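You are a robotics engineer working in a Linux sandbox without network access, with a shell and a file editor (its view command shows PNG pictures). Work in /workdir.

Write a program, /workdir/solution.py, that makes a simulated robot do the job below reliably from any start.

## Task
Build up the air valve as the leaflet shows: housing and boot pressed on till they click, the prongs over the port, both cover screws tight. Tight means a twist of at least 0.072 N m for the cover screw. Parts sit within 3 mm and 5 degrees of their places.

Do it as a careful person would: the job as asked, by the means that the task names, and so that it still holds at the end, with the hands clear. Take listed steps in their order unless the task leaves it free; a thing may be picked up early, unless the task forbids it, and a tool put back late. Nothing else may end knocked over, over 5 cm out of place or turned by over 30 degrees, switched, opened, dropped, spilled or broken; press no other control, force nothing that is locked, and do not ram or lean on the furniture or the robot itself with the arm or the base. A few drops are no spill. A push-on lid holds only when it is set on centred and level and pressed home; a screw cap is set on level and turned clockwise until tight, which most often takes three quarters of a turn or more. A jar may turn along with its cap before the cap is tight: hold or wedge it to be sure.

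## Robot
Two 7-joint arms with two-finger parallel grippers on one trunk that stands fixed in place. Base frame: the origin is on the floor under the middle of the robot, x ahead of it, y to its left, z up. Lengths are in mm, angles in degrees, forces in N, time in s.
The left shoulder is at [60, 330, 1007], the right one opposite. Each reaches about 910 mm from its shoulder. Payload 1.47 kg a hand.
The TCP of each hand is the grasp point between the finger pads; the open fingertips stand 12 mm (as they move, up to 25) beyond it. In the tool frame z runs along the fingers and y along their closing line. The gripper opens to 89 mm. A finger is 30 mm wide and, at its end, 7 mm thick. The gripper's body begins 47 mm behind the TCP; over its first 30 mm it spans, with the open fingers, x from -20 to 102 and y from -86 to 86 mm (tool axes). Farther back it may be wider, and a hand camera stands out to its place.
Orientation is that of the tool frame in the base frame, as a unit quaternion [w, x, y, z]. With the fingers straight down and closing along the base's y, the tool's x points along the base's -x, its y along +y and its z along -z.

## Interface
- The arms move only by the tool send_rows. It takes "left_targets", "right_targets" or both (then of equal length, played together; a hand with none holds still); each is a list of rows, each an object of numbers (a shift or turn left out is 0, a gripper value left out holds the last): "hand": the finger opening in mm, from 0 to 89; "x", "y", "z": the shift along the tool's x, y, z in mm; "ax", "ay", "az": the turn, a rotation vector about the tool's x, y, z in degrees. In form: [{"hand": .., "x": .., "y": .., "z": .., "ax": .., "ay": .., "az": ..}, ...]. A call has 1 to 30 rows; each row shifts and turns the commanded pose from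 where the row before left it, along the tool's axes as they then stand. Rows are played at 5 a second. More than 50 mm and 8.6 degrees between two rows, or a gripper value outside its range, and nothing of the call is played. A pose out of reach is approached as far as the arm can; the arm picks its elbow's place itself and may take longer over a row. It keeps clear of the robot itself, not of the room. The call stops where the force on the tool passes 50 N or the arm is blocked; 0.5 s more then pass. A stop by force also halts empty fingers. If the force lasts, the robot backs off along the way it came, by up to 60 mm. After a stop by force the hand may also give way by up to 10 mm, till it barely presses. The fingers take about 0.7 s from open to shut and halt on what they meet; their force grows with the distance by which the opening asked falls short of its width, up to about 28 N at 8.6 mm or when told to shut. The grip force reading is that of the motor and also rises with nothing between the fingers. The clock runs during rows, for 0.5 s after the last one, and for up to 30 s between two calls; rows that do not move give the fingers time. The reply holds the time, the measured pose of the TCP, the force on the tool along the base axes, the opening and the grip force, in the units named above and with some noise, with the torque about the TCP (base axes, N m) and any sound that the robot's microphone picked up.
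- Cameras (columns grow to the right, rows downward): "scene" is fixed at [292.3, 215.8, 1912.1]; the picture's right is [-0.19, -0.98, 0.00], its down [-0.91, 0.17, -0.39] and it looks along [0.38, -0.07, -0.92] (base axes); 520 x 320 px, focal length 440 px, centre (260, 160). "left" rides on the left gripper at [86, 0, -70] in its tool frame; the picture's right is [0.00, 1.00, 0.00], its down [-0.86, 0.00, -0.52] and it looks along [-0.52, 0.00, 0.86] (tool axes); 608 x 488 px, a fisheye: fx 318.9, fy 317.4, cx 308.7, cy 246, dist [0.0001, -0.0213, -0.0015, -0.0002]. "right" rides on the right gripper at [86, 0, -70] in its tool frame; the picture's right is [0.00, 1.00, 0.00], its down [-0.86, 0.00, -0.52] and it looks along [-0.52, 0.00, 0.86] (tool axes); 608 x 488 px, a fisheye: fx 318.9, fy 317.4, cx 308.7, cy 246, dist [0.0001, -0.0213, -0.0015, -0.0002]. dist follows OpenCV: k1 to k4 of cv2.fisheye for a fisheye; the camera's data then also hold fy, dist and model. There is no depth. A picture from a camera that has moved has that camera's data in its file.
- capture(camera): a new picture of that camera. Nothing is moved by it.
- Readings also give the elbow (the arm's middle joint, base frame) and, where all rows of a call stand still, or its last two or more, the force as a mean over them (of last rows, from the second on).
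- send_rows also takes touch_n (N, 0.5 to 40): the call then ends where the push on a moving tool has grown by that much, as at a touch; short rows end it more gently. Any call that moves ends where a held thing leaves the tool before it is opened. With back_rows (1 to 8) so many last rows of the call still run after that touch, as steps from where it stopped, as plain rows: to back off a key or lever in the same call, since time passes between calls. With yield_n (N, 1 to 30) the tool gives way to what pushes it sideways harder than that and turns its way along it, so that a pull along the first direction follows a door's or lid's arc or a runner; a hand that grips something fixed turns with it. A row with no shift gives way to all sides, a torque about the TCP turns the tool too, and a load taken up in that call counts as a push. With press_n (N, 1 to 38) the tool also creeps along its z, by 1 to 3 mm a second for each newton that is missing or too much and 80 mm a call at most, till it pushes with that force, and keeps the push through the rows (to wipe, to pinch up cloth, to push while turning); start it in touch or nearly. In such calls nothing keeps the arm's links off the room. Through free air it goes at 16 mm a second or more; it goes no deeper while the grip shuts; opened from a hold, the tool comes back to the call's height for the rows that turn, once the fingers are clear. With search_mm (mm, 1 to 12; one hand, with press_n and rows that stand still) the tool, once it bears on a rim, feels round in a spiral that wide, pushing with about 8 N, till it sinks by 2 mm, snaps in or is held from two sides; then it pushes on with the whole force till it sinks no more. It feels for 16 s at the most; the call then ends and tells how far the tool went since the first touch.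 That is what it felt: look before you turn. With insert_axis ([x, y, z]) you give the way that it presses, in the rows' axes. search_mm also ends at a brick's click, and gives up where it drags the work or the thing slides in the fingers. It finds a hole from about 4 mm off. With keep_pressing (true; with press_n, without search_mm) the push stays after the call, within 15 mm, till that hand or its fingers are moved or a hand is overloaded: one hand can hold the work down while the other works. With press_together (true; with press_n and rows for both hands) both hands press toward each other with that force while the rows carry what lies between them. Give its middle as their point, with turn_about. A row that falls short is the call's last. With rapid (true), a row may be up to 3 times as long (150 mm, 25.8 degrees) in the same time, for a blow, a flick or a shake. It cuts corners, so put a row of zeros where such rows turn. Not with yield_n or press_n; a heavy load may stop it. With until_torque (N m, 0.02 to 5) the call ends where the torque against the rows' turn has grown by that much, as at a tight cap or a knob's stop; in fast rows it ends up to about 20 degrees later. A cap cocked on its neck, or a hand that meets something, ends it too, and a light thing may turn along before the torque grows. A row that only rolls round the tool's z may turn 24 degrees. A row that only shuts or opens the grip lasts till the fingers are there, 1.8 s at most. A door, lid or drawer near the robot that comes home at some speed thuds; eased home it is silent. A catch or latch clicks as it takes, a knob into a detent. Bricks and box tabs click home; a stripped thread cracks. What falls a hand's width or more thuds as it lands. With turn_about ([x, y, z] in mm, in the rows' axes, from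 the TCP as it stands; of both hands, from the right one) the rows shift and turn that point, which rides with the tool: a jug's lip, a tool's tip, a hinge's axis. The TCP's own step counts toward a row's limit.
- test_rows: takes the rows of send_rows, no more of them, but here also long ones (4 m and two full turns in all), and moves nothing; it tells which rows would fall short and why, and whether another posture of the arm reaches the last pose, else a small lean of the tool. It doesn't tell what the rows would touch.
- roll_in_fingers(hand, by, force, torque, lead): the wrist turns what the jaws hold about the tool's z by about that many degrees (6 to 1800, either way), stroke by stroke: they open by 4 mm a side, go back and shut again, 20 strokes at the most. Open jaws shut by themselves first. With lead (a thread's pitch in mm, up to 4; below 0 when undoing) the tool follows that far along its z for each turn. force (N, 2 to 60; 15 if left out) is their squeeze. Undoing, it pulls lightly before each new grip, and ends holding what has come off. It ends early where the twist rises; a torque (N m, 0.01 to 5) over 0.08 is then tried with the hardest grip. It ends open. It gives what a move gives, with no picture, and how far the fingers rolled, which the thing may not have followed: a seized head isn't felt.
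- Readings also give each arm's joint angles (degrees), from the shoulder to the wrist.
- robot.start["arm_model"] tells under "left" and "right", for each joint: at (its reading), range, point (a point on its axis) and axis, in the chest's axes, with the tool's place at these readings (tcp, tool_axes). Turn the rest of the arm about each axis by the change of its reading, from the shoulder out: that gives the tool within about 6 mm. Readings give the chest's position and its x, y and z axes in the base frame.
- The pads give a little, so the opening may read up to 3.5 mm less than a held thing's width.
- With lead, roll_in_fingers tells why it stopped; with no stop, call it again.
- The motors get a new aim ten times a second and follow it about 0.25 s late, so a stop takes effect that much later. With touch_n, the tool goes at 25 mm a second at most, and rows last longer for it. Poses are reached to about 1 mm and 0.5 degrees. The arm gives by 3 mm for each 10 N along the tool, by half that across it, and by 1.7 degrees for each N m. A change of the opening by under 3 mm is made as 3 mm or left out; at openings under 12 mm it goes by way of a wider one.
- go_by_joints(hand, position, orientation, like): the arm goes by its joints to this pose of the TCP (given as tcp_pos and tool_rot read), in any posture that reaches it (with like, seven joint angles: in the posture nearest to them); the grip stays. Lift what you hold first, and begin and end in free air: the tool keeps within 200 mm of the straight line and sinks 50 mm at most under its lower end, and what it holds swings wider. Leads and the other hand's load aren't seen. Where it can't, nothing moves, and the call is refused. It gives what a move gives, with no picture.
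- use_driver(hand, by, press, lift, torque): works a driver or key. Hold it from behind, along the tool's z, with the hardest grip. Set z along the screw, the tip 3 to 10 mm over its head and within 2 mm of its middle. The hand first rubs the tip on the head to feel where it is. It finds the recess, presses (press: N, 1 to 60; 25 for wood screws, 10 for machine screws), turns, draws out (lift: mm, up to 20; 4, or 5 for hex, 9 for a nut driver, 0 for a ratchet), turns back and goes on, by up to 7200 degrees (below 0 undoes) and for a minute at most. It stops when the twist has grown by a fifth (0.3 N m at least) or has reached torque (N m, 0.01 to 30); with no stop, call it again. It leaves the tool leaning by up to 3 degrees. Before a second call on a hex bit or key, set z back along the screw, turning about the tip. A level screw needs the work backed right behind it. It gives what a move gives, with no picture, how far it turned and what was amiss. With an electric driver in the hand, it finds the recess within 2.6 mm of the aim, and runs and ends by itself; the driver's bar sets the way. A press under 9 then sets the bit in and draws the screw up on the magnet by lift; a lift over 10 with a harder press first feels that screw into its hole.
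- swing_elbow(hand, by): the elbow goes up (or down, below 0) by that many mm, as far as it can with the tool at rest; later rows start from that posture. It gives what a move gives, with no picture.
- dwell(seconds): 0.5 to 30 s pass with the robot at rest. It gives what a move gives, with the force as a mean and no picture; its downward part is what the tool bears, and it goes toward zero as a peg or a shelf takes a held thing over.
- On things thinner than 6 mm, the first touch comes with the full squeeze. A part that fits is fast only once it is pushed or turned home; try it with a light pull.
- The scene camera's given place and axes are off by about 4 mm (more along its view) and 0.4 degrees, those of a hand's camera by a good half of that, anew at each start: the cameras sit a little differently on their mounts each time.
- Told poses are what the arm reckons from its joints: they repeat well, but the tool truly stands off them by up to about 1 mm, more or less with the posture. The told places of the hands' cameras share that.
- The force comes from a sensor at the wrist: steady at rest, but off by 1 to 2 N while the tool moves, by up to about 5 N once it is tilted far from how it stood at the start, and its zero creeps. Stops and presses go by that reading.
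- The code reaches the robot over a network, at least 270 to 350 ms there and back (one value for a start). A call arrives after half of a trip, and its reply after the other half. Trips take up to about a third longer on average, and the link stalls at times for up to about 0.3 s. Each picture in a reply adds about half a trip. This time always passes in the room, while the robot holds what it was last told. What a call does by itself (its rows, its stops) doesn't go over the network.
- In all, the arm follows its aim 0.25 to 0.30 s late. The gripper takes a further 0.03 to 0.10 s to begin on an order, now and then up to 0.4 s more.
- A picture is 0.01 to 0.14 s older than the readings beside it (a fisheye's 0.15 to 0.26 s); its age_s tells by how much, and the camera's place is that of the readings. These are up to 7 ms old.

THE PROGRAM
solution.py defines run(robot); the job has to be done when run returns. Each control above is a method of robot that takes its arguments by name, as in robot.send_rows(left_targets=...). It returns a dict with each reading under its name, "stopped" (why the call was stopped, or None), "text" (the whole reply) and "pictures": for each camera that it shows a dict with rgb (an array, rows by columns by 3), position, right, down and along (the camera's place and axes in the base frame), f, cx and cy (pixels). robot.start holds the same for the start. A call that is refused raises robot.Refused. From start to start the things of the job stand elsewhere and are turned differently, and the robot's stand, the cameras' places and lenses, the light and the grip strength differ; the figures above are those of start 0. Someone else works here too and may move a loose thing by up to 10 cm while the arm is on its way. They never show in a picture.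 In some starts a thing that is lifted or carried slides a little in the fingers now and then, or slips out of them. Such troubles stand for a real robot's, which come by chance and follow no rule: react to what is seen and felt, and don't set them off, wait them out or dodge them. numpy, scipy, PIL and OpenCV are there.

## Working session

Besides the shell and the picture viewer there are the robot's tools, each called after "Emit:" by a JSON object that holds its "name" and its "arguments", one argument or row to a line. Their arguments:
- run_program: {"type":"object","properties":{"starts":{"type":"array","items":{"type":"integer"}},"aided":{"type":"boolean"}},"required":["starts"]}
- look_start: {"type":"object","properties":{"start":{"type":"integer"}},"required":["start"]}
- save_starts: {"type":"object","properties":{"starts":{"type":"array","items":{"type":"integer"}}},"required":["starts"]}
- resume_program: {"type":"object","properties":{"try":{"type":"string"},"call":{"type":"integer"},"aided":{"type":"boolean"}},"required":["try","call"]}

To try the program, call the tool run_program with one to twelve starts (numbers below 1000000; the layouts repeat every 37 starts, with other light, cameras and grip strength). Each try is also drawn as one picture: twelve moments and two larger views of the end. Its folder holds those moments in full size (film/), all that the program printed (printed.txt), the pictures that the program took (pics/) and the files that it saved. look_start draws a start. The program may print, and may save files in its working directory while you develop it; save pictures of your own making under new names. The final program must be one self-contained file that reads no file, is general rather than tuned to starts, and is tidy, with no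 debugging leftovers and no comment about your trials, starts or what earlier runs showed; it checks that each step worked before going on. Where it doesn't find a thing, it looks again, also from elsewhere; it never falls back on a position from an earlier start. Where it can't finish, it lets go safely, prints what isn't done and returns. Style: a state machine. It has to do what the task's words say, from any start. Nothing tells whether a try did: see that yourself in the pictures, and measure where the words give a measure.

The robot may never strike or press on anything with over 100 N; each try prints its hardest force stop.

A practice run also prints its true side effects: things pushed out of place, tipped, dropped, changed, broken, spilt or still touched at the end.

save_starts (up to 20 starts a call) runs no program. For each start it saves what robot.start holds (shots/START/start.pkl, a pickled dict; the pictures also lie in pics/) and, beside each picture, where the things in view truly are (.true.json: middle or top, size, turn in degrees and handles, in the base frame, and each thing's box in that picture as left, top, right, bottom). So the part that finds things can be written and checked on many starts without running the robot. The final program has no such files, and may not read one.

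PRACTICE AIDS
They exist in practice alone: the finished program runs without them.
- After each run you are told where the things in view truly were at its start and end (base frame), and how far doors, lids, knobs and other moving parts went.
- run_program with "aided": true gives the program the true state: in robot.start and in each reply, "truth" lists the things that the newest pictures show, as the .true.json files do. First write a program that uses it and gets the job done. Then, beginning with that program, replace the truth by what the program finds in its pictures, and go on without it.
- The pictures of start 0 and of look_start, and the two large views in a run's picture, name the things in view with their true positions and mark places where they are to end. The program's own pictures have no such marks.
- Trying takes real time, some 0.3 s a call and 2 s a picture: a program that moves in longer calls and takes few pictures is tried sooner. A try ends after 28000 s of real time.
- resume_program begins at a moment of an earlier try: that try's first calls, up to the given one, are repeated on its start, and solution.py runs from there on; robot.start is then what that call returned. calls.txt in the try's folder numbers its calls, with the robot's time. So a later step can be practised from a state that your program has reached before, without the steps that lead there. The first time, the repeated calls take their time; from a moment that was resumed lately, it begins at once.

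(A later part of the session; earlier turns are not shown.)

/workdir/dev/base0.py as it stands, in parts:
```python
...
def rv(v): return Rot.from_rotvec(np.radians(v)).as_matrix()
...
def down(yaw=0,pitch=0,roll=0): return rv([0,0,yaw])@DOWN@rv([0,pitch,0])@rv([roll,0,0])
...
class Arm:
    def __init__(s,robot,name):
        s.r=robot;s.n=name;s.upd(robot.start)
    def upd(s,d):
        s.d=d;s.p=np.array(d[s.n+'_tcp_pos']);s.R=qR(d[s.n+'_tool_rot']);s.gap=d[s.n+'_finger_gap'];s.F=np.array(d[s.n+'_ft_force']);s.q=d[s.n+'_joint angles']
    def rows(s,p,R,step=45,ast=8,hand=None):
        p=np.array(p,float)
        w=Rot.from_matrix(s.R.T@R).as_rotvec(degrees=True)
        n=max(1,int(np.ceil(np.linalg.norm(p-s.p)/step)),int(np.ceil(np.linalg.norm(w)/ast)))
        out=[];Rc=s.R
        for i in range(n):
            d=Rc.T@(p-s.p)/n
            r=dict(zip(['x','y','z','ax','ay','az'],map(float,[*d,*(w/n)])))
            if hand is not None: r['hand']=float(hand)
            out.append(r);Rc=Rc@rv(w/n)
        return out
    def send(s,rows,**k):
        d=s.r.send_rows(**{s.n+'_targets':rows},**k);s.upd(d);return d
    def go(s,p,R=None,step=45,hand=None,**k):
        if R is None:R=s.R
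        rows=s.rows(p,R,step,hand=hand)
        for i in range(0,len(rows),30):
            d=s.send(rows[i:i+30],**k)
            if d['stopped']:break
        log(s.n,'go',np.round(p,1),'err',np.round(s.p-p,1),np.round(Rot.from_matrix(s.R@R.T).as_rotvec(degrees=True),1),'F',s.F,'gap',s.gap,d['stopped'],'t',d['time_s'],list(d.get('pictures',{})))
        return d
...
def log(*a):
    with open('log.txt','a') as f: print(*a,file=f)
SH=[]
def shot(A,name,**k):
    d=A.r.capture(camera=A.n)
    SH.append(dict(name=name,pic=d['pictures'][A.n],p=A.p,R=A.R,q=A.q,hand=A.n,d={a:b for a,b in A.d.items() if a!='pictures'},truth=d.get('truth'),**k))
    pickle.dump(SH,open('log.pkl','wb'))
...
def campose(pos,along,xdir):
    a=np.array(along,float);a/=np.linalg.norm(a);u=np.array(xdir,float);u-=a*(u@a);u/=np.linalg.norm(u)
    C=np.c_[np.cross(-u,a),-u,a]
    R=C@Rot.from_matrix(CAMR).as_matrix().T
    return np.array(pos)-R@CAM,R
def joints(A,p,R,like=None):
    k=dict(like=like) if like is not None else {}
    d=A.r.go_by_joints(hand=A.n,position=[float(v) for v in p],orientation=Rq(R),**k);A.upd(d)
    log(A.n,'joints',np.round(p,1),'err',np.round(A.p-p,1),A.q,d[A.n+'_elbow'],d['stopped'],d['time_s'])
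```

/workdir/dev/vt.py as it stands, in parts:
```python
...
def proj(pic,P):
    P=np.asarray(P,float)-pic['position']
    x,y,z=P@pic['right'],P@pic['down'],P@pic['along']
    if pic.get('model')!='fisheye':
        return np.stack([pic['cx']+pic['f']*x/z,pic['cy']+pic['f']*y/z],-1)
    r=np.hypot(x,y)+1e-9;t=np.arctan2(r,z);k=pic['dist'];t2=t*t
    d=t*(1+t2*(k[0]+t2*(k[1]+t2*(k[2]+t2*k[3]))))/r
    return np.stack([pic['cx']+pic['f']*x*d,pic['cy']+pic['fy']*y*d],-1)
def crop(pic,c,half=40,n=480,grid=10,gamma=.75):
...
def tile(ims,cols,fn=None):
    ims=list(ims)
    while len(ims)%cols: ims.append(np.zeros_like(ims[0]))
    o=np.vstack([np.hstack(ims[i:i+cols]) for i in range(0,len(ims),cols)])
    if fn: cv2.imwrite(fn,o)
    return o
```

View /workdir/v/a.png

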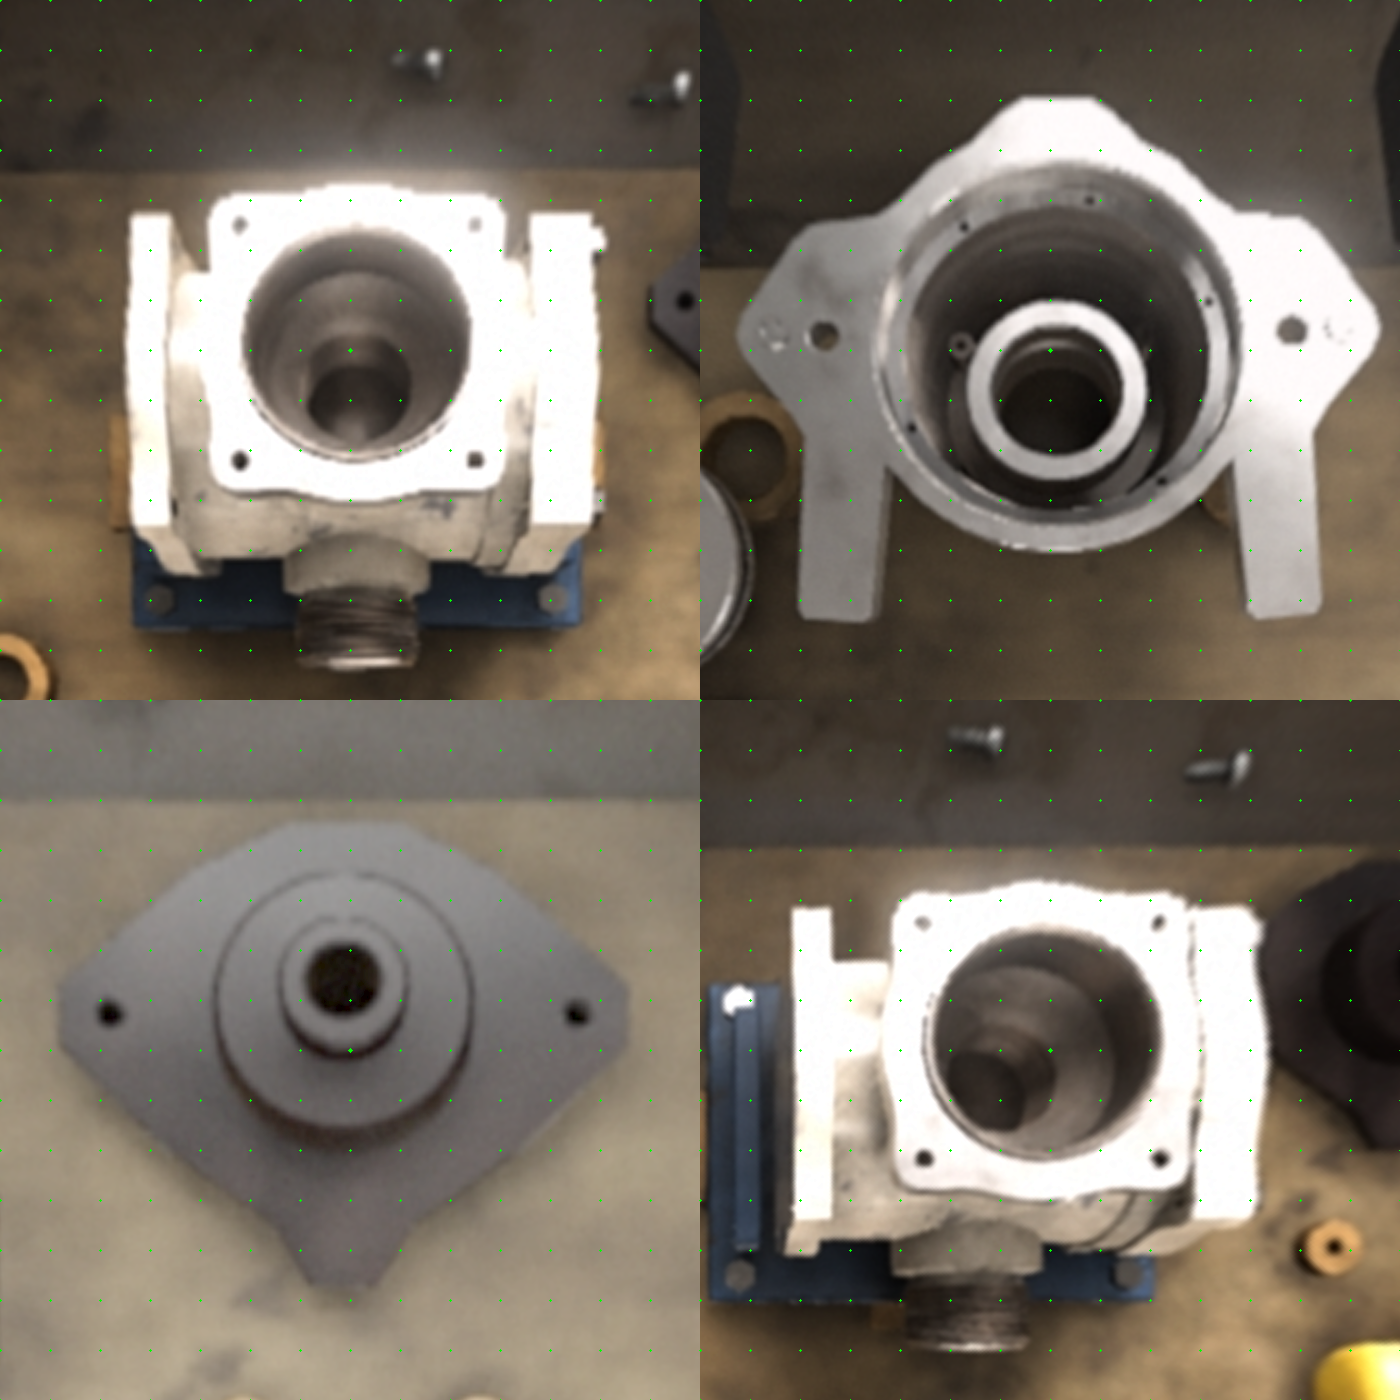

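```bash
cd /workdir; python3 - <<'E'
s=open('dev/base0.py').read()
s=s.replace("s.r=robot;s.n=name;s.upd(robot.start)","s.r=robot;s.n=name;s.upd(robot.start);s.cp=s.p;s.cR=s.R")
s=s.replace("""        w=Rot.from_matrix(s.R.T@R).as_rotvec(degrees=True)
        n=max(1,int(np.ceil(np.linalg.norm(p-s.p)/step)),int(np.ceil(np.linalg.norm(w)/ast)))
        out=[];Rc=s.R""","""        w=Rot.from_matrix(s.cR.T@R).as_rotvec(degrees=True)
        n=max(1,int(np.ceil(np.linalg.norm(p-s.cp)/step)),int(np.ceil(np.linalg.norm(w)/ast)))
        out=[];Rc=s.cR""").replace("d=Rc.T@(p-s.p)/n","d=Rc.T@(p-s.cp)/n")
s=s.replace("""**k);s.upd(d);return d""","""**k);s.upd(d)
        for r in rows:
            s.cp=s.cp+s.cR@[r.get(a,0) for a in 'xyz'];s.cR=s.cR@rv([r.get(a,0) for a in ['ax','ay','az']])
        if d['stopped'] or np.linalg.norm(s.cp-s.p)>5 or 'press_n' in k: s.cp=s.p;s.cR=s.R
        return d""").replace("if R is None:R=s.R","if R is None:R=s.cR")
s=s.replace("A.upd(d)\n    log(A.n,'joints'","A.upd(d);A.cp=np.array(p,float);A.cR=R\n    log(A.n,'joints'")
s=s.replace("d['stopped'],'t',d['time_s'],list(d.get('pictures',{})))","(d['stopped'] or '')[:70],'t',d['time_s'],extra(d))")
s+='''
def extra(d): return [l for l in d['text'].split('\\n') if not l.startswith(('time_s','left_','right_','chest','left joints','right joints','stopped in row'))]
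def tip(g): return float(np.interp(g,[0,12,30,50,70,89],[25.1,25.8,25.6,23.5,19.5,12.8]))
def grip(A,g):
    d=A.send([{'hand':g}]);log('grip',g,A.gap,d[A.n+'_grasp_force'],A.F,extra(d))
def things(d,name): return [t for t in d['truth'] if t['name']==name]
LIKE=[0,-10,0,100,0,100,0]
def home(A): joints(A,[430,330 if A.n=='left' else -330,1050],down(180),LIKE)
def pick(A,xy,ztip,w,yaw=180,R=None,extra_open=14):
    R=down(yaw) if R is None else R
    p=np.array([xy[0],xy[1],ztip])-R[:,2]*tip(w)
    A.go([p[0],p[1],max(A.cp[2],900)],R,hand=min(89,w+extra_open));A.go(p+[0,0,30],R);A.go(p,R,step=8,touch_n=4);grip(A,0)
    return p
'''
open('dev/base0.py','w').write(s)
E
cat dev/base0.py > solution.py; cat >> solution.py <<'E'
def run(robot):
    L=Arm(robot,'left');R=Arm(robot,'right')
    first=things(robot.start,'inlet poppet')[0]['centre'][1]>100
    home(L);home(R)
    A,C,s=(L,R,1) if first else (R,L,-1)
    def show(name,p0,dz,off=0):
        A.go(p0*[1,1,0]+[0,0,980]);A.go([440,90*s,1050],down(180))
        for yaw in (180,270):
            A.go([440,90*s,1050],down(yaw))
            c=A.p+[0,0,-dz]+off*A.R[:,1]
            for el in ((0,40) if yaw==180 else (0,)):
                al=np.array([0,s*np.cos(np.radians(el)),np.sin(np.radians(el))])
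                p,Rr=campose(c-al*175,al,[0,0,1])
                if abs(C.cp[1])>300: joints(C,p-[0,60*s,0],Rr)
                C.go(p,Rr);C.send([{}]);shot(C,name,c=c)
            A.upd(C.d);shot(A,name+'_own',c=c)
        A.go([440,90*s,1050],down(180));A.go(p0*[1,1,0]+[0,0,980],R0)
        A.go(p0+[0,0,15]);A.go(p0,step=4,touch_n=3);grip(A,A.gap+12);A.go(p0*[1,1,0]+[0,0,930])
    if first:
        R0=down(180)
        show('poppet',pick(A,(492,124),778,12),35)
        show('piston',pick(A,(715,385),774,14),35)
        R0=down(90)
        show('housing',pick(A,(637+3-35,195),796,10,90),40,35)
    else:
        R0=down(180)
        show('cover',pick(A,(643+6,-120),773,24),35)
        show('boot',pick(A,(605,-360),746,33),20)
        show('buffer',pick(A,(657,-222),760,34),25)
        show('plunger',pick(A,(595,-222),778,12),35)
E
```

```text
(no output)
```

Emit:
{"name": "run_program", "arguments": {
  "starts": [12,35],
  "aided": true
}}

```text
start 12: the program crashed; ended at 21 s after 10 calls; force stops 0; side effects: av inlet is still touched; picture: runs/007_start12/film.png
truly, at the start (base frame, mm): inlet spring middle [743.0, 286.0, 755.0], turned 19.0 degrees; inlet poppet middle [492.0, 124.0, 770.0], turned -75.0 degrees; fibre gasket middle [540.0, 345.0, 761.0], turned -90.0 degrees; piston spring middle [515.0, 221.0, 770.0], turned -25.0 degrees; valve piston middle [715.0, 385.0, 763.0], turned -118.0 degrees; rubber buffer middle [638.0, -217.0, 759.0], turned -11.0 degrees; thrust ring middle [657.0, -288.0, 762.0], turned -90.0 degrees; top cover middle [643.0, -120.0, 767.0], turned -90.0 degrees; plunger middle [595.0, -222.0, 771.0], turned -90.0 degrees; piston housing middle [637.0, 195.0, 780.0], turned -90.0 degrees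; dust boot middle [592.0, -288.0, 762.0], turned -90.0 degrees; cross screwdriver middle [520.0, -195.0, 767.0], turned -90.0 degrees; mounted air valve middle [593.0, 30.0, 802.0], turned -90.0 degrees; valve board middle [595.0, 30.0, 752.0], turned -90.0 degrees
truly, at the end (base frame, mm): inlet spring middle [743.0, 286.0, 755.0], turned 19.0 degrees; inlet poppet middle [441.0, 90.0, 1016.0], turned -74.0 degrees; fibre gasket middle [540.0, 345.0, 761.0], turned -90.0 degrees; piston spring middle [515.0, 221.0, 770.0], turned -25.0 degrees; valve piston middle [715.0, 385.0, 763.0], turned -118.0 degrees; rubber buffer middle [638.0, -217.0, 759.0], turned -11.0 degrees; thrust ring middle [657.0, -288.0, 762.0], turned -90.0 degrees; top cover middle [643.0, -120.0, 767.0], turned -90.0 degrees; plunger middle [595.0, -222.0, 771.0], turned -90.0 degrees; piston housing middle [637.0, 195.0, 780.0], turned -90.0 degrees; cover screw middle [737.0, -233.0, 743.0], turned -90.0 degrees; cover screw middle [450.0, 42.0, 743.0], turned 122.0 degrees; dust boot middle [592.0, -288.0, 762.0], turned -90.0 degrees; mounted air valve middle [593.0, 30.0, 802.0], turned -90.0 degrees; cross screwdriver middle [520.0, -195.0, 767.0], turned -90.0 degrees; valve board middle [595.0, 30.0, 752.0], turned -90.0 degrees
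Traceback (most recent call last):
  File "solution.py", line 99, in run
    show('poppet',pick(A,(492,124),778,12),35)
    ~~~~^^^^^^^^^^^^^^^^^^^^^^^^^^^^^^^^^^^^^^
  File "solution.py", line 92, in show
    if abs(C.cp[1])>300: joints(C,p-[0,60*s,0],Rr)
                         ~~~~~~^^^^^^^^^^^^^^^^^^^
  File "solution.py", line 64, in joints
    d=A.r.go_by_joints(hand=A.n,position=[float(v) for v in p],orientation=Rq(R),**k);A.upd(d);A.cp=np.array(p,float);A.cR=R
Refused: it found no way there; nothing moved

start 35: the program crashed; ended at 22 s after 10 calls; force stops 0; side effects: av cover is still touched; picture: runs/007_start35/film.png
truly, at the start (base frame, mm): inlet spring middle [741.0, 264.0, 755.0], turned 26.0 degrees; inlet poppet middle [497.0, 18.0, 770.0], turned 29.0 degrees; fibre gasket middle [540.0, 345.0, 761.0], turned -90.0 degrees; piston spring middle [605.0, 289.0, 770.0], turned 175.0 degrees; valve piston middle [632.0, 415.0, 763.0], turned -118.0 degrees; rubber buffer middle [657.0, -222.0, 759.0], turned -90.0 degrees; thrust ring middle [657.0, -288.0, 762.0], turned -90.0 degrees; top cover middle [643.0, -120.0, 767.0], turned -90.0 degrees; plunger middle [595.0, -222.0, 771.0], turned -90.0 degrees; piston housing middle [637.0, 195.0, 780.0], turned -90.0 degrees; dust boot middle [605.0, -360.0, 750.0], turned -33.0 degrees; cross screwdriver middle [520.0, -195.0, 767.0], turned -90.0 degrees; mounted air valve middle [593.0, 30.0, 802.0], turned -90.0 degrees; valve board middle [595.0, 30.0, 752.0], turned -90.0 degrees
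truly, at the end (base frame, mm): inlet spring middle [741.0, 264.0, 755.0], turned 26.0 degrees; inlet poppet middle [497.0, 18.0, 770.0], turned 29.0 degrees; fibre gasket middle [540.0, 345.0, 761.0], turned -90.0 degrees; piston spring middle [605.0, 289.0, 770.0], turned 175.0 degrees; valve piston middle [632.0, 415.0, 763.0], turned -118.0 degrees; rubber buffer middle [657.0, -222.0, 759.0], turned -90.0 degrees; thrust ring middle [657.0, -288.0, 762.0], turned -90.0 degrees; top cover middle [434.0, -90.0, 1018.0], turned -90.0 degrees; plunger middle [595.0, -222.0, 771.0], turned -90.0 degrees; piston housing middle [637.0, 195.0, 780.0], turned -90.0 degrees; cover screw middle [727.0, 24.0, 743.0], turned -136.0 degrees; cover screw middle [709.0, 106.0, 743.0], turned 0.0 degrees; dust boot middle [605.0, -360.0, 750.0], turned -33.0 degrees; cross screwdriver middle [520.0, -195.0, 767.0], turned -90.0 degrees; mounted air valve middle [593.0, 30.0, 802.0], turned -90.0 degrees; valve board middle [595.0, 30.0, 752.0], turned -90.0 degrees
Traceback (most recent call last):
  File "solution.py", line 105, in run
    show('cover',pick(A,(643+6,-120),773,24),35)
    ~~~~^^^^^^^^^^^^^^^^^^^^^^^^^^^^^^^^^^^^^^^^
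  File "solution.py", line 92, in show
    if abs(C.cp[1])>300: joints(C,p-[0,60*s,0],Rr)
                         ~~~~~~^^^^^^^^^^^^^^^^^^^
  File "solution.py", line 64, in joints
    d=A.r.go_by_joints(hand=A.n,position=[float(v) for v in p],orientation=Rq(R),**k);A.upd(d);A.cp=np.array(p,float);A.cR=R
Refused: it found no way there; nothing moved
```

```bash
cd /workdir; grep -h -E "grip|joints|stopped" runs/007*/log.txt | cut -c1-170
```

```text
left joints [ 430  330 1050] err [-0.1 -0.2 -0.3] [1.1, -21.1, -1.0, 124.3, -0.2, 77.0, 0.2] [2.9, 332.1, 1298.8] None 3.7
right joints [ 430 -330 1050] err [-0.3 -0.2 -0.3] [0.8, -21.3, -0.8, 124.5, 0.0, 76.8, 0.2] [2.1, -332.1, 1298.9] None 7.5
grip 0 11.9 28.0 [0.5 0.1 0.2] []
left joints [ 430  330 1050] err [ 0.   0.4 -0.2] [0.8, -21.2, -0.6, 124.3, -0.3, 76.9, 0.1] [2.9, 331.1, 1298.9] None 3.7
right joints [ 430 -330 1050] err [ 0.   0.  -0.1] [0.5, -21.1, -0.3, 124.2, -0.3, 77.0, 0.3] [4.0, -331.1, 1299.0] None 7.5
grip 0 23.9 27.7 [0.2 1.9 1.8] []
```

```bash
cd /workdir; sed -i 's/campose(c-al\*175,al,\[0,0,1\])/campose(c-al*175,al,[0,0,-1])/' solution.py; sed -i 's/for el in ((0,40)/for el in ((0,33)/' solution.py
```

```text
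(no output)
```

Emit:
{"name": "run_program", "arguments": {
  "starts": [12,35],
  "aided": true
}}

```text
start 12: the program ran to its end; ended at 131 s after 78 calls; force stops 0; side effects: none; picture: runs/008_start12/film.png
truly, at the start (base frame, mm): inlet spring middle [743.0, 286.0, 755.0], turned 19.0 degrees; inlet poppet middle [492.0, 124.0, 770.0], turned -75.0 degrees; fibre gasket middle [540.0, 345.0, 761.0], turned -90.0 degrees; piston spring middle [515.0, 221.0, 770.0], turned -25.0 degrees; valve piston middle [715.0, 385.0, 763.0], turned -118.0 degrees; rubber buffer middle [638.0, -217.0, 759.0], turned -11.0 degrees; thrust ring middle [657.0, -288.0, 762.0], turned -90.0 degrees; top cover middle [643.0, -120.0, 767.0], turned -90.0 degrees; plunger middle [595.0, -222.0, 771.0], turned -90.0 degrees; piston housing middle [637.0, 195.0, 780.0], turned -90.0 degrees; dust boot middle [592.0, -288.0, 762.0], turned -90.0 degrees; cross screwdriver middle [520.0, -195.0, 767.0], turned -90.0 degrees; mounted air valve middle [593.0, 30.0, 802.0], turned -90.0 degrees; valve board middle [595.0, 30.0, 752.0], turned -90.0 degrees
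truly, at the end (base frame, mm): inlet spring middle [743.0, 286.0, 755.0], turned 19.0 degrees; inlet poppet middle [492.0, 124.0, 770.0], turned -74.0 degrees; fibre gasket middle [540.0, 345.0, 761.0], turned -90.0 degrees; piston spring middle [515.0, 221.0, 770.0], turned -25.0 degrees; valve piston middle [714.0, 385.0, 763.0], turned -118.0 degrees; rubber buffer middle [638.0, -217.0, 759.0], turned -11.0 degrees; thrust ring middle [657.0, -288.0, 762.0], turned -90.0 degrees; top cover middle [643.0, -120.0, 767.0], turned -90.0 degrees; plunger middle [595.0, -222.0, 771.0], turned -90.0 degrees; piston housing middle [636.0, 195.0, 780.0], turned -91.0 degrees; cover screw middle [450.0, 42.0, 743.0], turned 122.0 degrees; dust boot middle [592.0, -288.0, 762.0], turned -90.0 degrees; mounted air valve middle [593.0, 30.0, 802.0], turned -90.0 degrees; valve board middle [595.0, 30.0, 752.0], turned -90.0 degrees; valve leaflet middle [889.0, 129.0, 873.0], turned -89.0 degrees; cross screwdriver middle [520.0, -195.0, 767.0], turned -90.0 degrees

start 35: the program ran to its end; ended at 172 s after 103 calls; force stops 0; side effects: none; picture: runs/008_start35/film.png
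truly, at the start (base frame, mm): inlet spring middle [741.0, 264.0, 755.0], turned 26.0 degrees; inlet poppet middle [497.0, 18.0, 770.0], turned 29.0 degrees; fibre gasket middle [540.0, 345.0, 761.0], turned -90.0 degrees; piston spring middle [605.0, 289.0, 770.0], turned 175.0 degrees; valve piston middle [632.0, 415.0, 763.0], turned -118.0 degrees; rubber buffer middle [657.0, -222.0, 759.0], turned -90.0 degrees; thrust ring middle [657.0, -288.0, 762.0], turned -90.0 degrees; top cover middle [643.0, -120.0, 767.0], turned -90.0 degrees; plunger middle [595.0, -222.0, 771.0], turned -90.0 degrees; piston housing middle [637.0, 195.0, 780.0], turned -90.0 degrees; dust boot middle [605.0, -360.0, 750.0], turned -33.0 degrees; cross screwdriver middle [520.0, -195.0, 767.0], turned -90.0 degrees; mounted air valve middle [593.0, 30.0, 802.0], turned -90.0 degrees; valve board middle [595.0, 30.0, 752.0], turned -90.0 degrees
truly, at the end (base frame, mm): inlet spring middle [741.0, 264.0, 755.0], turned 26.0 degrees; inlet poppet middle [497.0, 18.0, 770.0], turned 29.0 degrees; fibre gasket middle [540.0, 345.0, 761.0], turned -90.0 degrees; piston spring middle [605.0, 289.0, 770.0], turned 175.0 degrees; valve piston middle [632.0, 415.0, 763.0], turned -118.0 degrees; rubber buffer middle [624.0, -216.0, 759.0], turned -96.0 degrees; thrust ring middle [657.0, -288.0, 762.0], turned -90.0 degrees; top cover middle [642.0, -121.0, 767.0], turned -90.0 degrees; plunger middle [595.0, -222.0, 771.0], turned -90.0 degrees; piston housing middle [637.0, 195.0, 780.0], turned -90.0 degrees; cover screw middle [727.0, 24.0, 743.0], turned -136.0 degrees; cover screw middle [709.0, 106.0, 743.0], turned 0.0 degrees; dust boot middle [605.0, -361.0, 750.0], turned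 -34.0 degrees; cross screwdriver middle [520.0, -195.0, 767.0], turned -90.0 degrees; mounted air valve middle [593.0, 30.0, 802.0], turned -90.0 degrees; valve board middle [595.0, 30.0, 752.0], turned -90.0 degrees
```

```bash
cd /workdir; grep -h -E "grip|joints|stopped" runs/008*/log.txt | cut -c1-170
```

```text
left joints [ 430  330 1050] err [ 0.   0.  -0.1] [1.8, -21.2, -1.4, 124.3, -0.6, 77.0, 0.7] [2.9, 333.1, 1298.8] None 3.7
right joints [ 430 -330 1050] err [ 0.1  0.  -0.1] [0.3, -21.1, -0.3, 124.2, 0.1, 77.1, 0.1] [4.1, -331.1, 1298.9] None 7.5
grip 0 11.9 28.1 [0.5 0.  0.4] []
right joints [ 439.7  -40.8 1052.3] err [-0.4 -0.1 -0.6] [11.7, -12.9, 4.3, 132.6, 68.8, 63.2, 70.0] [45.1, -328.9, 1304.0] None 23.3
left go [492.  124.  803.8] err [ 0.6 -0.1  0.7] [0.  0.  0.2] F [ 0.6 -0.2  0.6] gap 11.9 stopped in row 4 (left hand): the force on the tool changed by as much t 46.2 [
grip 23.9 24.1 0.1 [0.2 0.  0.6] []
grip 0 14.0 28.1 [0.1 0.  0.5] []
grip 26.0 25.9 0.1 [0.3 0.  0.2] []
grip 0 13.6 28.1 [1.1 0.1 0.3] []
grip 25.6 25.2 0.0 [ 0.1 -0.3  0.3] []
left joints [ 430  330 1050] err [0.  0.6 0. ] [0.5, -21.1, -0.4, 124.2, -0.3, 77.0, 0.2] [2.9, 331.1, 1298.9] None 3.8
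right joints [ 430 -330 1050] err [ 0.3 -0.3  0.2] [0.8, -21.1, -0.6, 124.2, -0.4, 77.0, 0.5] [4.0, -331.1, 1299.0] None 7.6
grip 0 23.9 28.0 [-0.6  1.9  1.9] []
left joints [ 440.1   40.6 1052.3] err [ 0.  -0.2 -0.1] [11.8, -12.9, 4.3, 132.5, 68.7, 62.9, 70.2] [45.0, 328.9, 1303.9] None 23.0
grip 35.9 35.2 0.1 [0.3 0.9 0.9] []
right go [ 605.  -360.   771.3] err [0.5 0.5 3.7] [ 0.1 -0.   0.1] F [-0.2  0.4  0.8] gap 47.1 stopped in row 4 (right hand): the force on the tool changed by as muc t 57
grip 0 21.6 27.7 [-0.3  0.4  2.4] []
right go [ 605.  -360.   771.3] err [ 0.1 -0.2  4.8] [-0.1 -0.   0.1] F [0.  0.2 0.8] gap 21.6 stopped in row 4 (right hand): the force on the tool changed by as muc t 88
grip 33.6 33.1 0.1 [0.3 0.6 0.1] []
grip 0 0.0 22.7 [-0.1  0.4  0. ] []
grip 12.0 12.0 0.1 [0.  0.3 0.4] []
grip 0 12.0 27.3 [-0.2  0.5  0.3] []
right go [ 595.  -222.   803.8] err [ 0.3  0.3 -0.3] [-0.1  0.1 -0.2] F [-0.1  0.3  0.8] gap 12.0 stopped in row 4 (right hand): the force on the tool changed by as muc t
grip 24.0 23.7 0.0 [0.  0.4 0.4] []
```

```bash
cd /workdir; cat >> dev/vt.py <<'E'
from scipy.spatial.transform import Rotation as Rot
def qR(q): return Rot.from_quat([q[1],q[2],q[3],q[0]]).as_matrix()
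def slab(pic,c,r,d,hw,hh,s=4,grid=10,gamma=.7):
    gx=np.arange(int(2*hw*s))/s-hw;gy=np.arange(int(2*hh*s))/s-hh
    P=np.array(c)+gx[None,:,None]*np.array(r)+gy[:,None,None]*np.array(d)
    uv=proj(pic,P).astype(np.float32)
    im=cv2.remap(pic['rgb'],uv[...,0],uv[...,1],cv2.INTER_CUBIC)[...,::-1].copy()
    im=(255*(im/255.)**gamma).astype(np.uint8)
    if grid:
      for k in np.arange(-(hw//grid)*grid,hw,grid):
        for j in np.arange(-(hh//grid)*grid,hh,grid):
            cv2.circle(im,(int((k+hw)*s),int((j+hh)*s)),1+(k==0 or j==0),(0,255,0),-1)
    return im
E
cat > /tmp/a.py <<'E'
import sys; sys.path.insert(0,'dev')
from vt import *
log=pickle.load(open('runs/008_start12/log.pkl','rb'))
X=[1,0,0];Z=[0,0,-1]
a=tile([slab(log[3]['pic'],log[3]['c'],X,Z,32,32,6),crop(log[1]['pic'],log[1]['c'],32,384),slab(log[8]['pic'],log[8]['c']-[0,0,10],X,Z,32,32,6),crop(log[6]['pic'],log[6]['c']-[0,0,10],40,384)],4)
b=tile([slab(log[10]['pic'],log[10]['c']-[0,0,0],X,Z,76.8,50,5),crop(log[11]['pic'],log[11]['c'],70,768)[134:634],slab(log[13]['pic'],log[13]['c'],X,Z,76.8,50,5),log[12]['pic']['rgb'][...,::-1][np.clip(np.arange(500),0,487)][:,np.clip(np.arange(768),0,607)]],2)
cv2.imwrite('v/a.png',np.vstack([a,b]))
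for l in log: print(l['name'],l['c'],l['d']['left_tcp_pos'])
E
python3 /tmp/a.py
```

```text
poppet [ 439.7   89.8 1015. ] [439.7, 89.8, 1050.0]
poppet [ 439.7   89.8 1015. ] [439.7, 89.8, 1050.0]
poppet_own [ 439.7   89.8 1015. ] [439.7, 89.8, 1050.0]
poppet [ 440.1   89.8 1015.2] [440.0, 89.5, 1050.5]
poppet_own [ 440.1   89.8 1015.2] [440.0, 89.5, 1050.5]
piston [ 439.4   90.  1014.5] [439.4, 90.0, 1049.5]
piston [ 439.4   90.  1014.5] [439.6, 90.2, 1049.6]
piston_own [ 439.4   90.  1014.5] [439.6, 90.2, 1049.6]
piston [ 439.9   90.5 1014.3] [439.9, 90.6, 1049.3]
piston_own [ 439.9   90.5 1014.3] [439.9, 90.6, 1049.3]
housing [ 439.23000014   55.10007    1009.40007   ] [439.4, 90.4, 1049.2]
housing [ 439.23000014   55.10007    1009.40007   ] [439.5, 90.4, 1049.2]
housing_own [ 439.23000014   55.10007    1009.40007   ] [439.5, 90.4, 1049.2]
housing [ 474.29881134   90.25275938 1008.8485821 ] [439.4, 90.5, 1049.1]
housing_own [ 474.29881134   90.25275938 1008.8485821 ] [439.4, 90.5, 1049.1]
```

View /workdir/v/a.png

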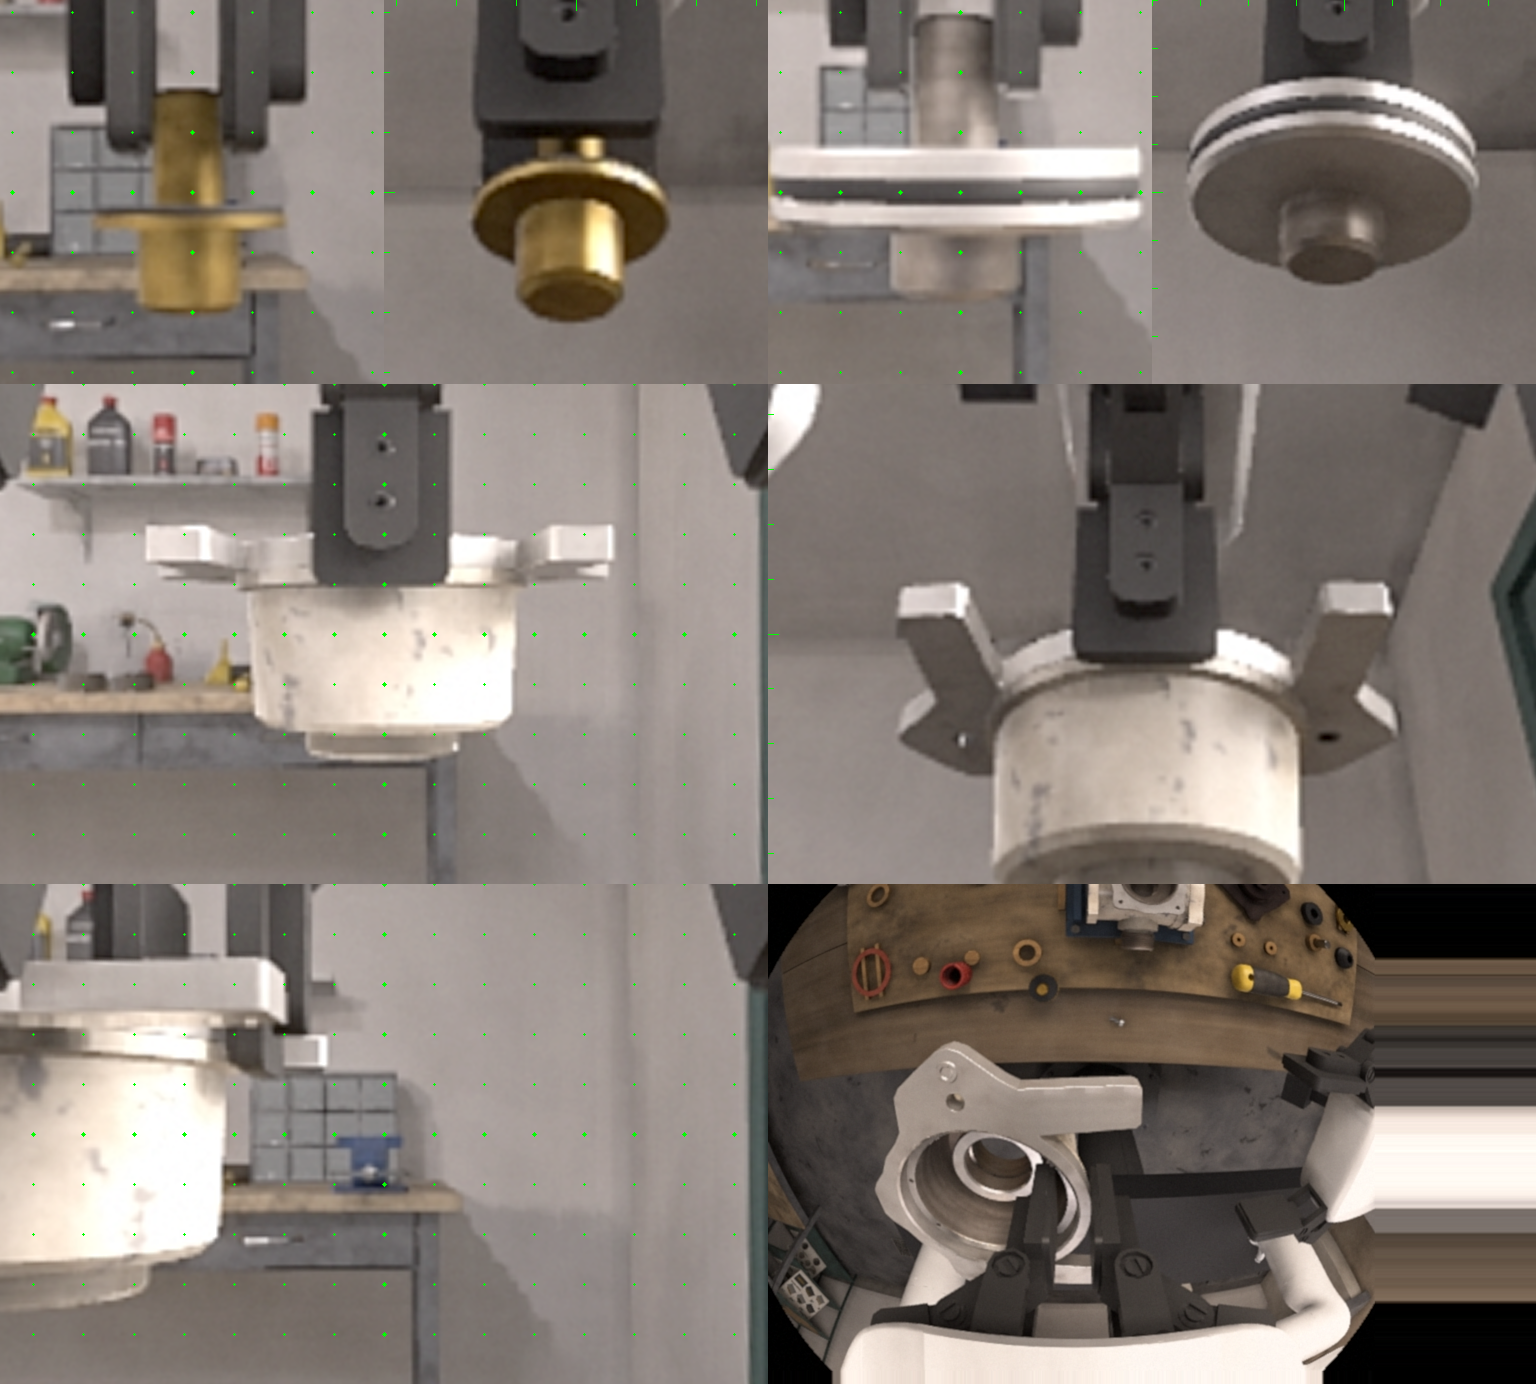

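```bash
cd /workdir; cat > /tmp/a.py <<'E'
import sys; sys.path.insert(0,'dev')
from vt import *
log=pickle.load(open('runs/008_start35/log.pkl','rb'))
X=[1,0,0];Z=[0,0,-1]
b=tile([slab(log[0]['pic'],log[0]['c'],X,Z,64,32,6,gamma=.55),crop(log[1]['pic'],log[1]['c']-[0,0,5],64,768,gamma=.5)[192:576]],2)
a=tile([slab(log[5]['pic'],log[5]['c']-[0,0,5],X,Z,24,24,8,gamma=.5),crop(log[6]['pic'],log[6]['c']-[0,0,5],24,384,gamma=.5),slab(log[8]['pic'],log[8]['c']-[0,0,5],X,Z,24,24,8,gamma=.5),slab(log[18]['pic'],log[18]['c'],X,Z,24,24,8)],4)
c=tile([cv2.resize(log[i]['pic']['rgb'][100:488,110:498,::-1],(384,384)) for i in (2,4,7,17)],4)
cv2.imwrite('v/a.png',np.vstack([b,a,c]))
E
python3 /tmp/a.py
```

```text
(no output)
```

View /workdir/v/a.png

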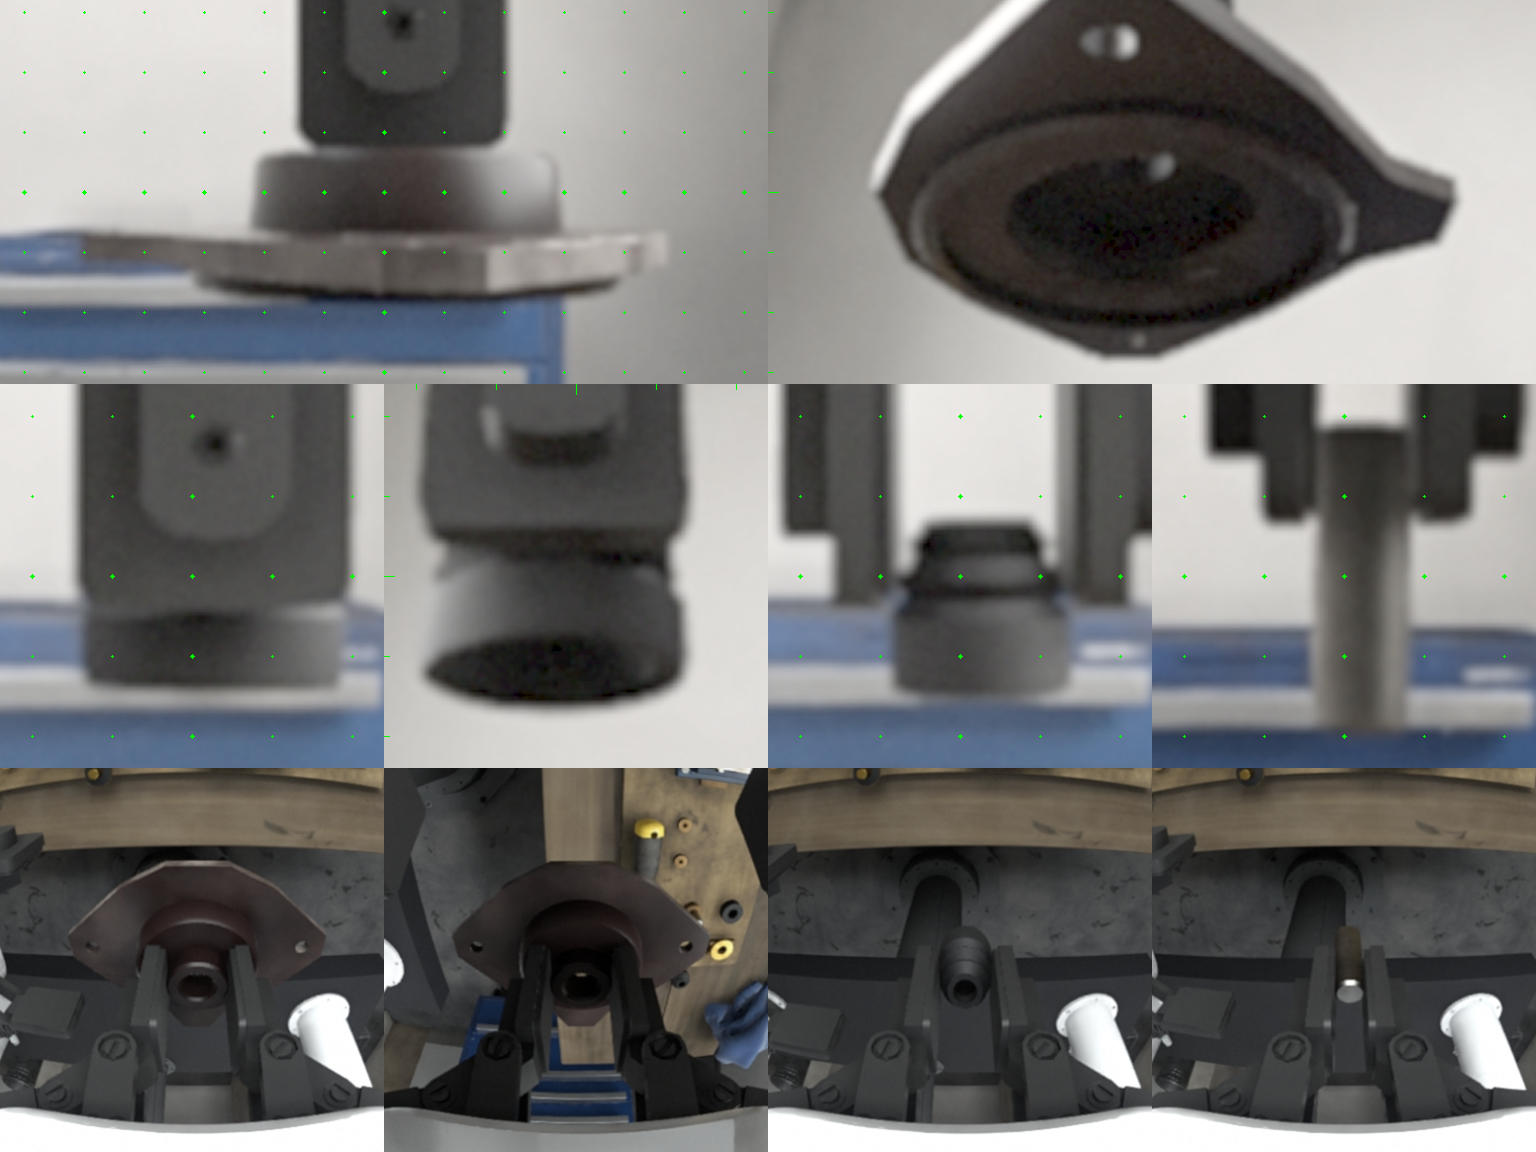

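```bash
cd /workdir
cat >> dev/base0.py <<'E'
def tell(A,name,tag=''):
    shot(A,name+tag)
    log('TRUTH',tag,[(t['name'],t['centre'],t['yaw'],t['tilt'],t['foot_top_z']) for t in SH[-1]['truth'] if t['name']==name])
def axis(t,off):
    a=np.radians(t['yaw']+90);return np.array(t['centre'][:2])+off*np.array([np.cos(a),np.sin(a)])
def fine(A,p,R=None,tol=.35):
    p=np.array(p,float)
    for i in range(4):
        A.go(p,R)
        if np.linalg.norm((A.p-p)[:2])<tol: break
        if i<3:A.go(p+[0,0,6])
E
cat dev/base0.py > solution.py; cat >> solution.py <<'E'
def run(robot):
    L=Arm(robot,'left');R=Arm(robot,'right')
    T={t['name']:t for t in robot.start['truth']}
    B=np.array(T['valve board']['centre'][:2])
    home(L);home(R)
    def put(A,name,w,depth,ztop,yaw=180,off=(0,0),xy=None,zmin=840,opn=5,press=0,touch=2.5,yaw2=None,zs=35,xo=14):
        t=T[name];xy=np.array(t['centre'][:2]) if xy is None else xy
        p=pick(A,xy+off,t['foot_top_z'][1]-depth,w,yaw,extra_open=xo)
        H=t['size'][2]
        A.go(p*[1,1,0]+[0,0,ztop+H+50]);g=A.gap
        q=np.r_[B+off,ztop+H-depth+tip(w)+8]
        A.go(q*[1,1,0]+[0,0,A.cp[2]]);fine(A,q);tell(A,name,'above')
        A.go([q[0],q[1],zmin+tip(w)],step=3,touch_n=touch);log('tips at',A.p[2]-tip(w),'foot at',A.p[2]-tip(w)+depth-H)
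        if press:
            d=A.send([{}]*8,press_n=press);log('press',A.p[2]-tip(w)+depth-H,A.F,extra(d),d['stopped'])
        tell(A,name,'down')
        grip(A,min(89,max(g,w)+opn));A.go(A.cp+[0,0,45]);A.send([{'hand':89},{}]);tell(A,name,'after')
    put(L,'inlet spring',25,7,852,zmin=835)
    put(L,'inlet poppet',12,11,852,zmin=820)
    put(L,'fibre gasket',64,3,852,yaw=90,zmin=848,xo=12)
    put(L,'piston housing',13,12,854,yaw=90,off=(-35,0),xy=axis(T['piston housing'],3),zmin=885,press=30,xo=9)
    put(L,'piston spring',30,7,904,zmin=870)
    put(L,'valve piston',14,12,904,zmin=880)
    home(L)
    put(R,'rubber buffer',34,6,925,zmin=880,opn=4,xo=12)
    put(R,'thrust ring',38,5,925,zmin=890,opn=4)
    put(R,'top cover',24,8,920,xy=axis(T['top cover'],7),zmin=915)
E
```

```text
(no output)
```

Emit:
{"name": "run_program", "arguments": {
  "starts": [12],
  "aided": true
}}

```text
start 12: the program ran to its end; ended at 277 s after 176 calls; force stops 3, the hardest at 62 N; side effects: none; picture: runs/009_start12/film.png
truly, at the start (base frame, mm): inlet spring middle [743.0, 286.0, 755.0], turned 19.0 degrees; inlet poppet middle [492.0, 124.0, 770.0], turned -75.0 degrees; fibre gasket middle [540.0, 345.0, 761.0], turned -90.0 degrees; piston spring middle [515.0, 221.0, 770.0], turned -25.0 degrees; valve piston middle [715.0, 385.0, 763.0], turned -118.0 degrees; rubber buffer middle [638.0, -217.0, 759.0], turned -11.0 degrees; thrust ring middle [657.0, -288.0, 762.0], turned -90.0 degrees; top cover middle [643.0, -120.0, 767.0], turned -90.0 degrees; plunger middle [595.0, -222.0, 771.0], turned -90.0 degrees; piston housing middle [637.0, 195.0, 780.0], turned -90.0 degrees; dust boot middle [592.0, -288.0, 762.0], turned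 -90.0 degrees; cross screwdriver middle [520.0, -195.0, 767.0], turned -90.0 degrees; mounted air valve middle [593.0, 30.0, 802.0], turned -90.0 degrees; valve board middle [595.0, 30.0, 752.0], turned -90.0 degrees
truly, at the end (base frame, mm): inlet spring middle [613.0, 0.0, 841.0], turned 14.0 degrees; inlet poppet middle [597.0, -13.0, 865.0], turned -58.0 degrees; fibre gasket middle [578.0, 316.0, 758.0], turned -87.0 degrees; piston spring middle [526.0, 193.0, 770.0], turned -24.0 degrees; valve piston middle [545.0, 87.0, 776.0], turned 173.0 degrees; rubber buffer middle [648.0, -246.0, 759.0], turned -11.0 degrees; thrust ring middle [666.0, -300.0, 761.0], turned -91.0 degrees; top cover middle [652.0, -149.0, 767.0], turned -90.0 degrees; plunger middle [605.0, -251.0, 771.0], turned -90.0 degrees; piston housing middle [647.0, 166.0, 780.0], turned -94.0 degrees; cover screw middle [737.0, -233.0, 743.0], turned -90.0 degrees; cover screw middle [450.0, 42.0, 743.0], turned 122.0 degrees; dust boot middle [602.0, -317.0, 762.0], turned -90.0 degrees; mounted air valve middle [604.0, 1.0, 806.0], turned -92.0 degrees; valve board middle [605.0, 1.0, 752.0], turned -90.0 degrees; cross screwdriver middle [530.0, -224.0, 767.0], turned -90.0 degrees
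```

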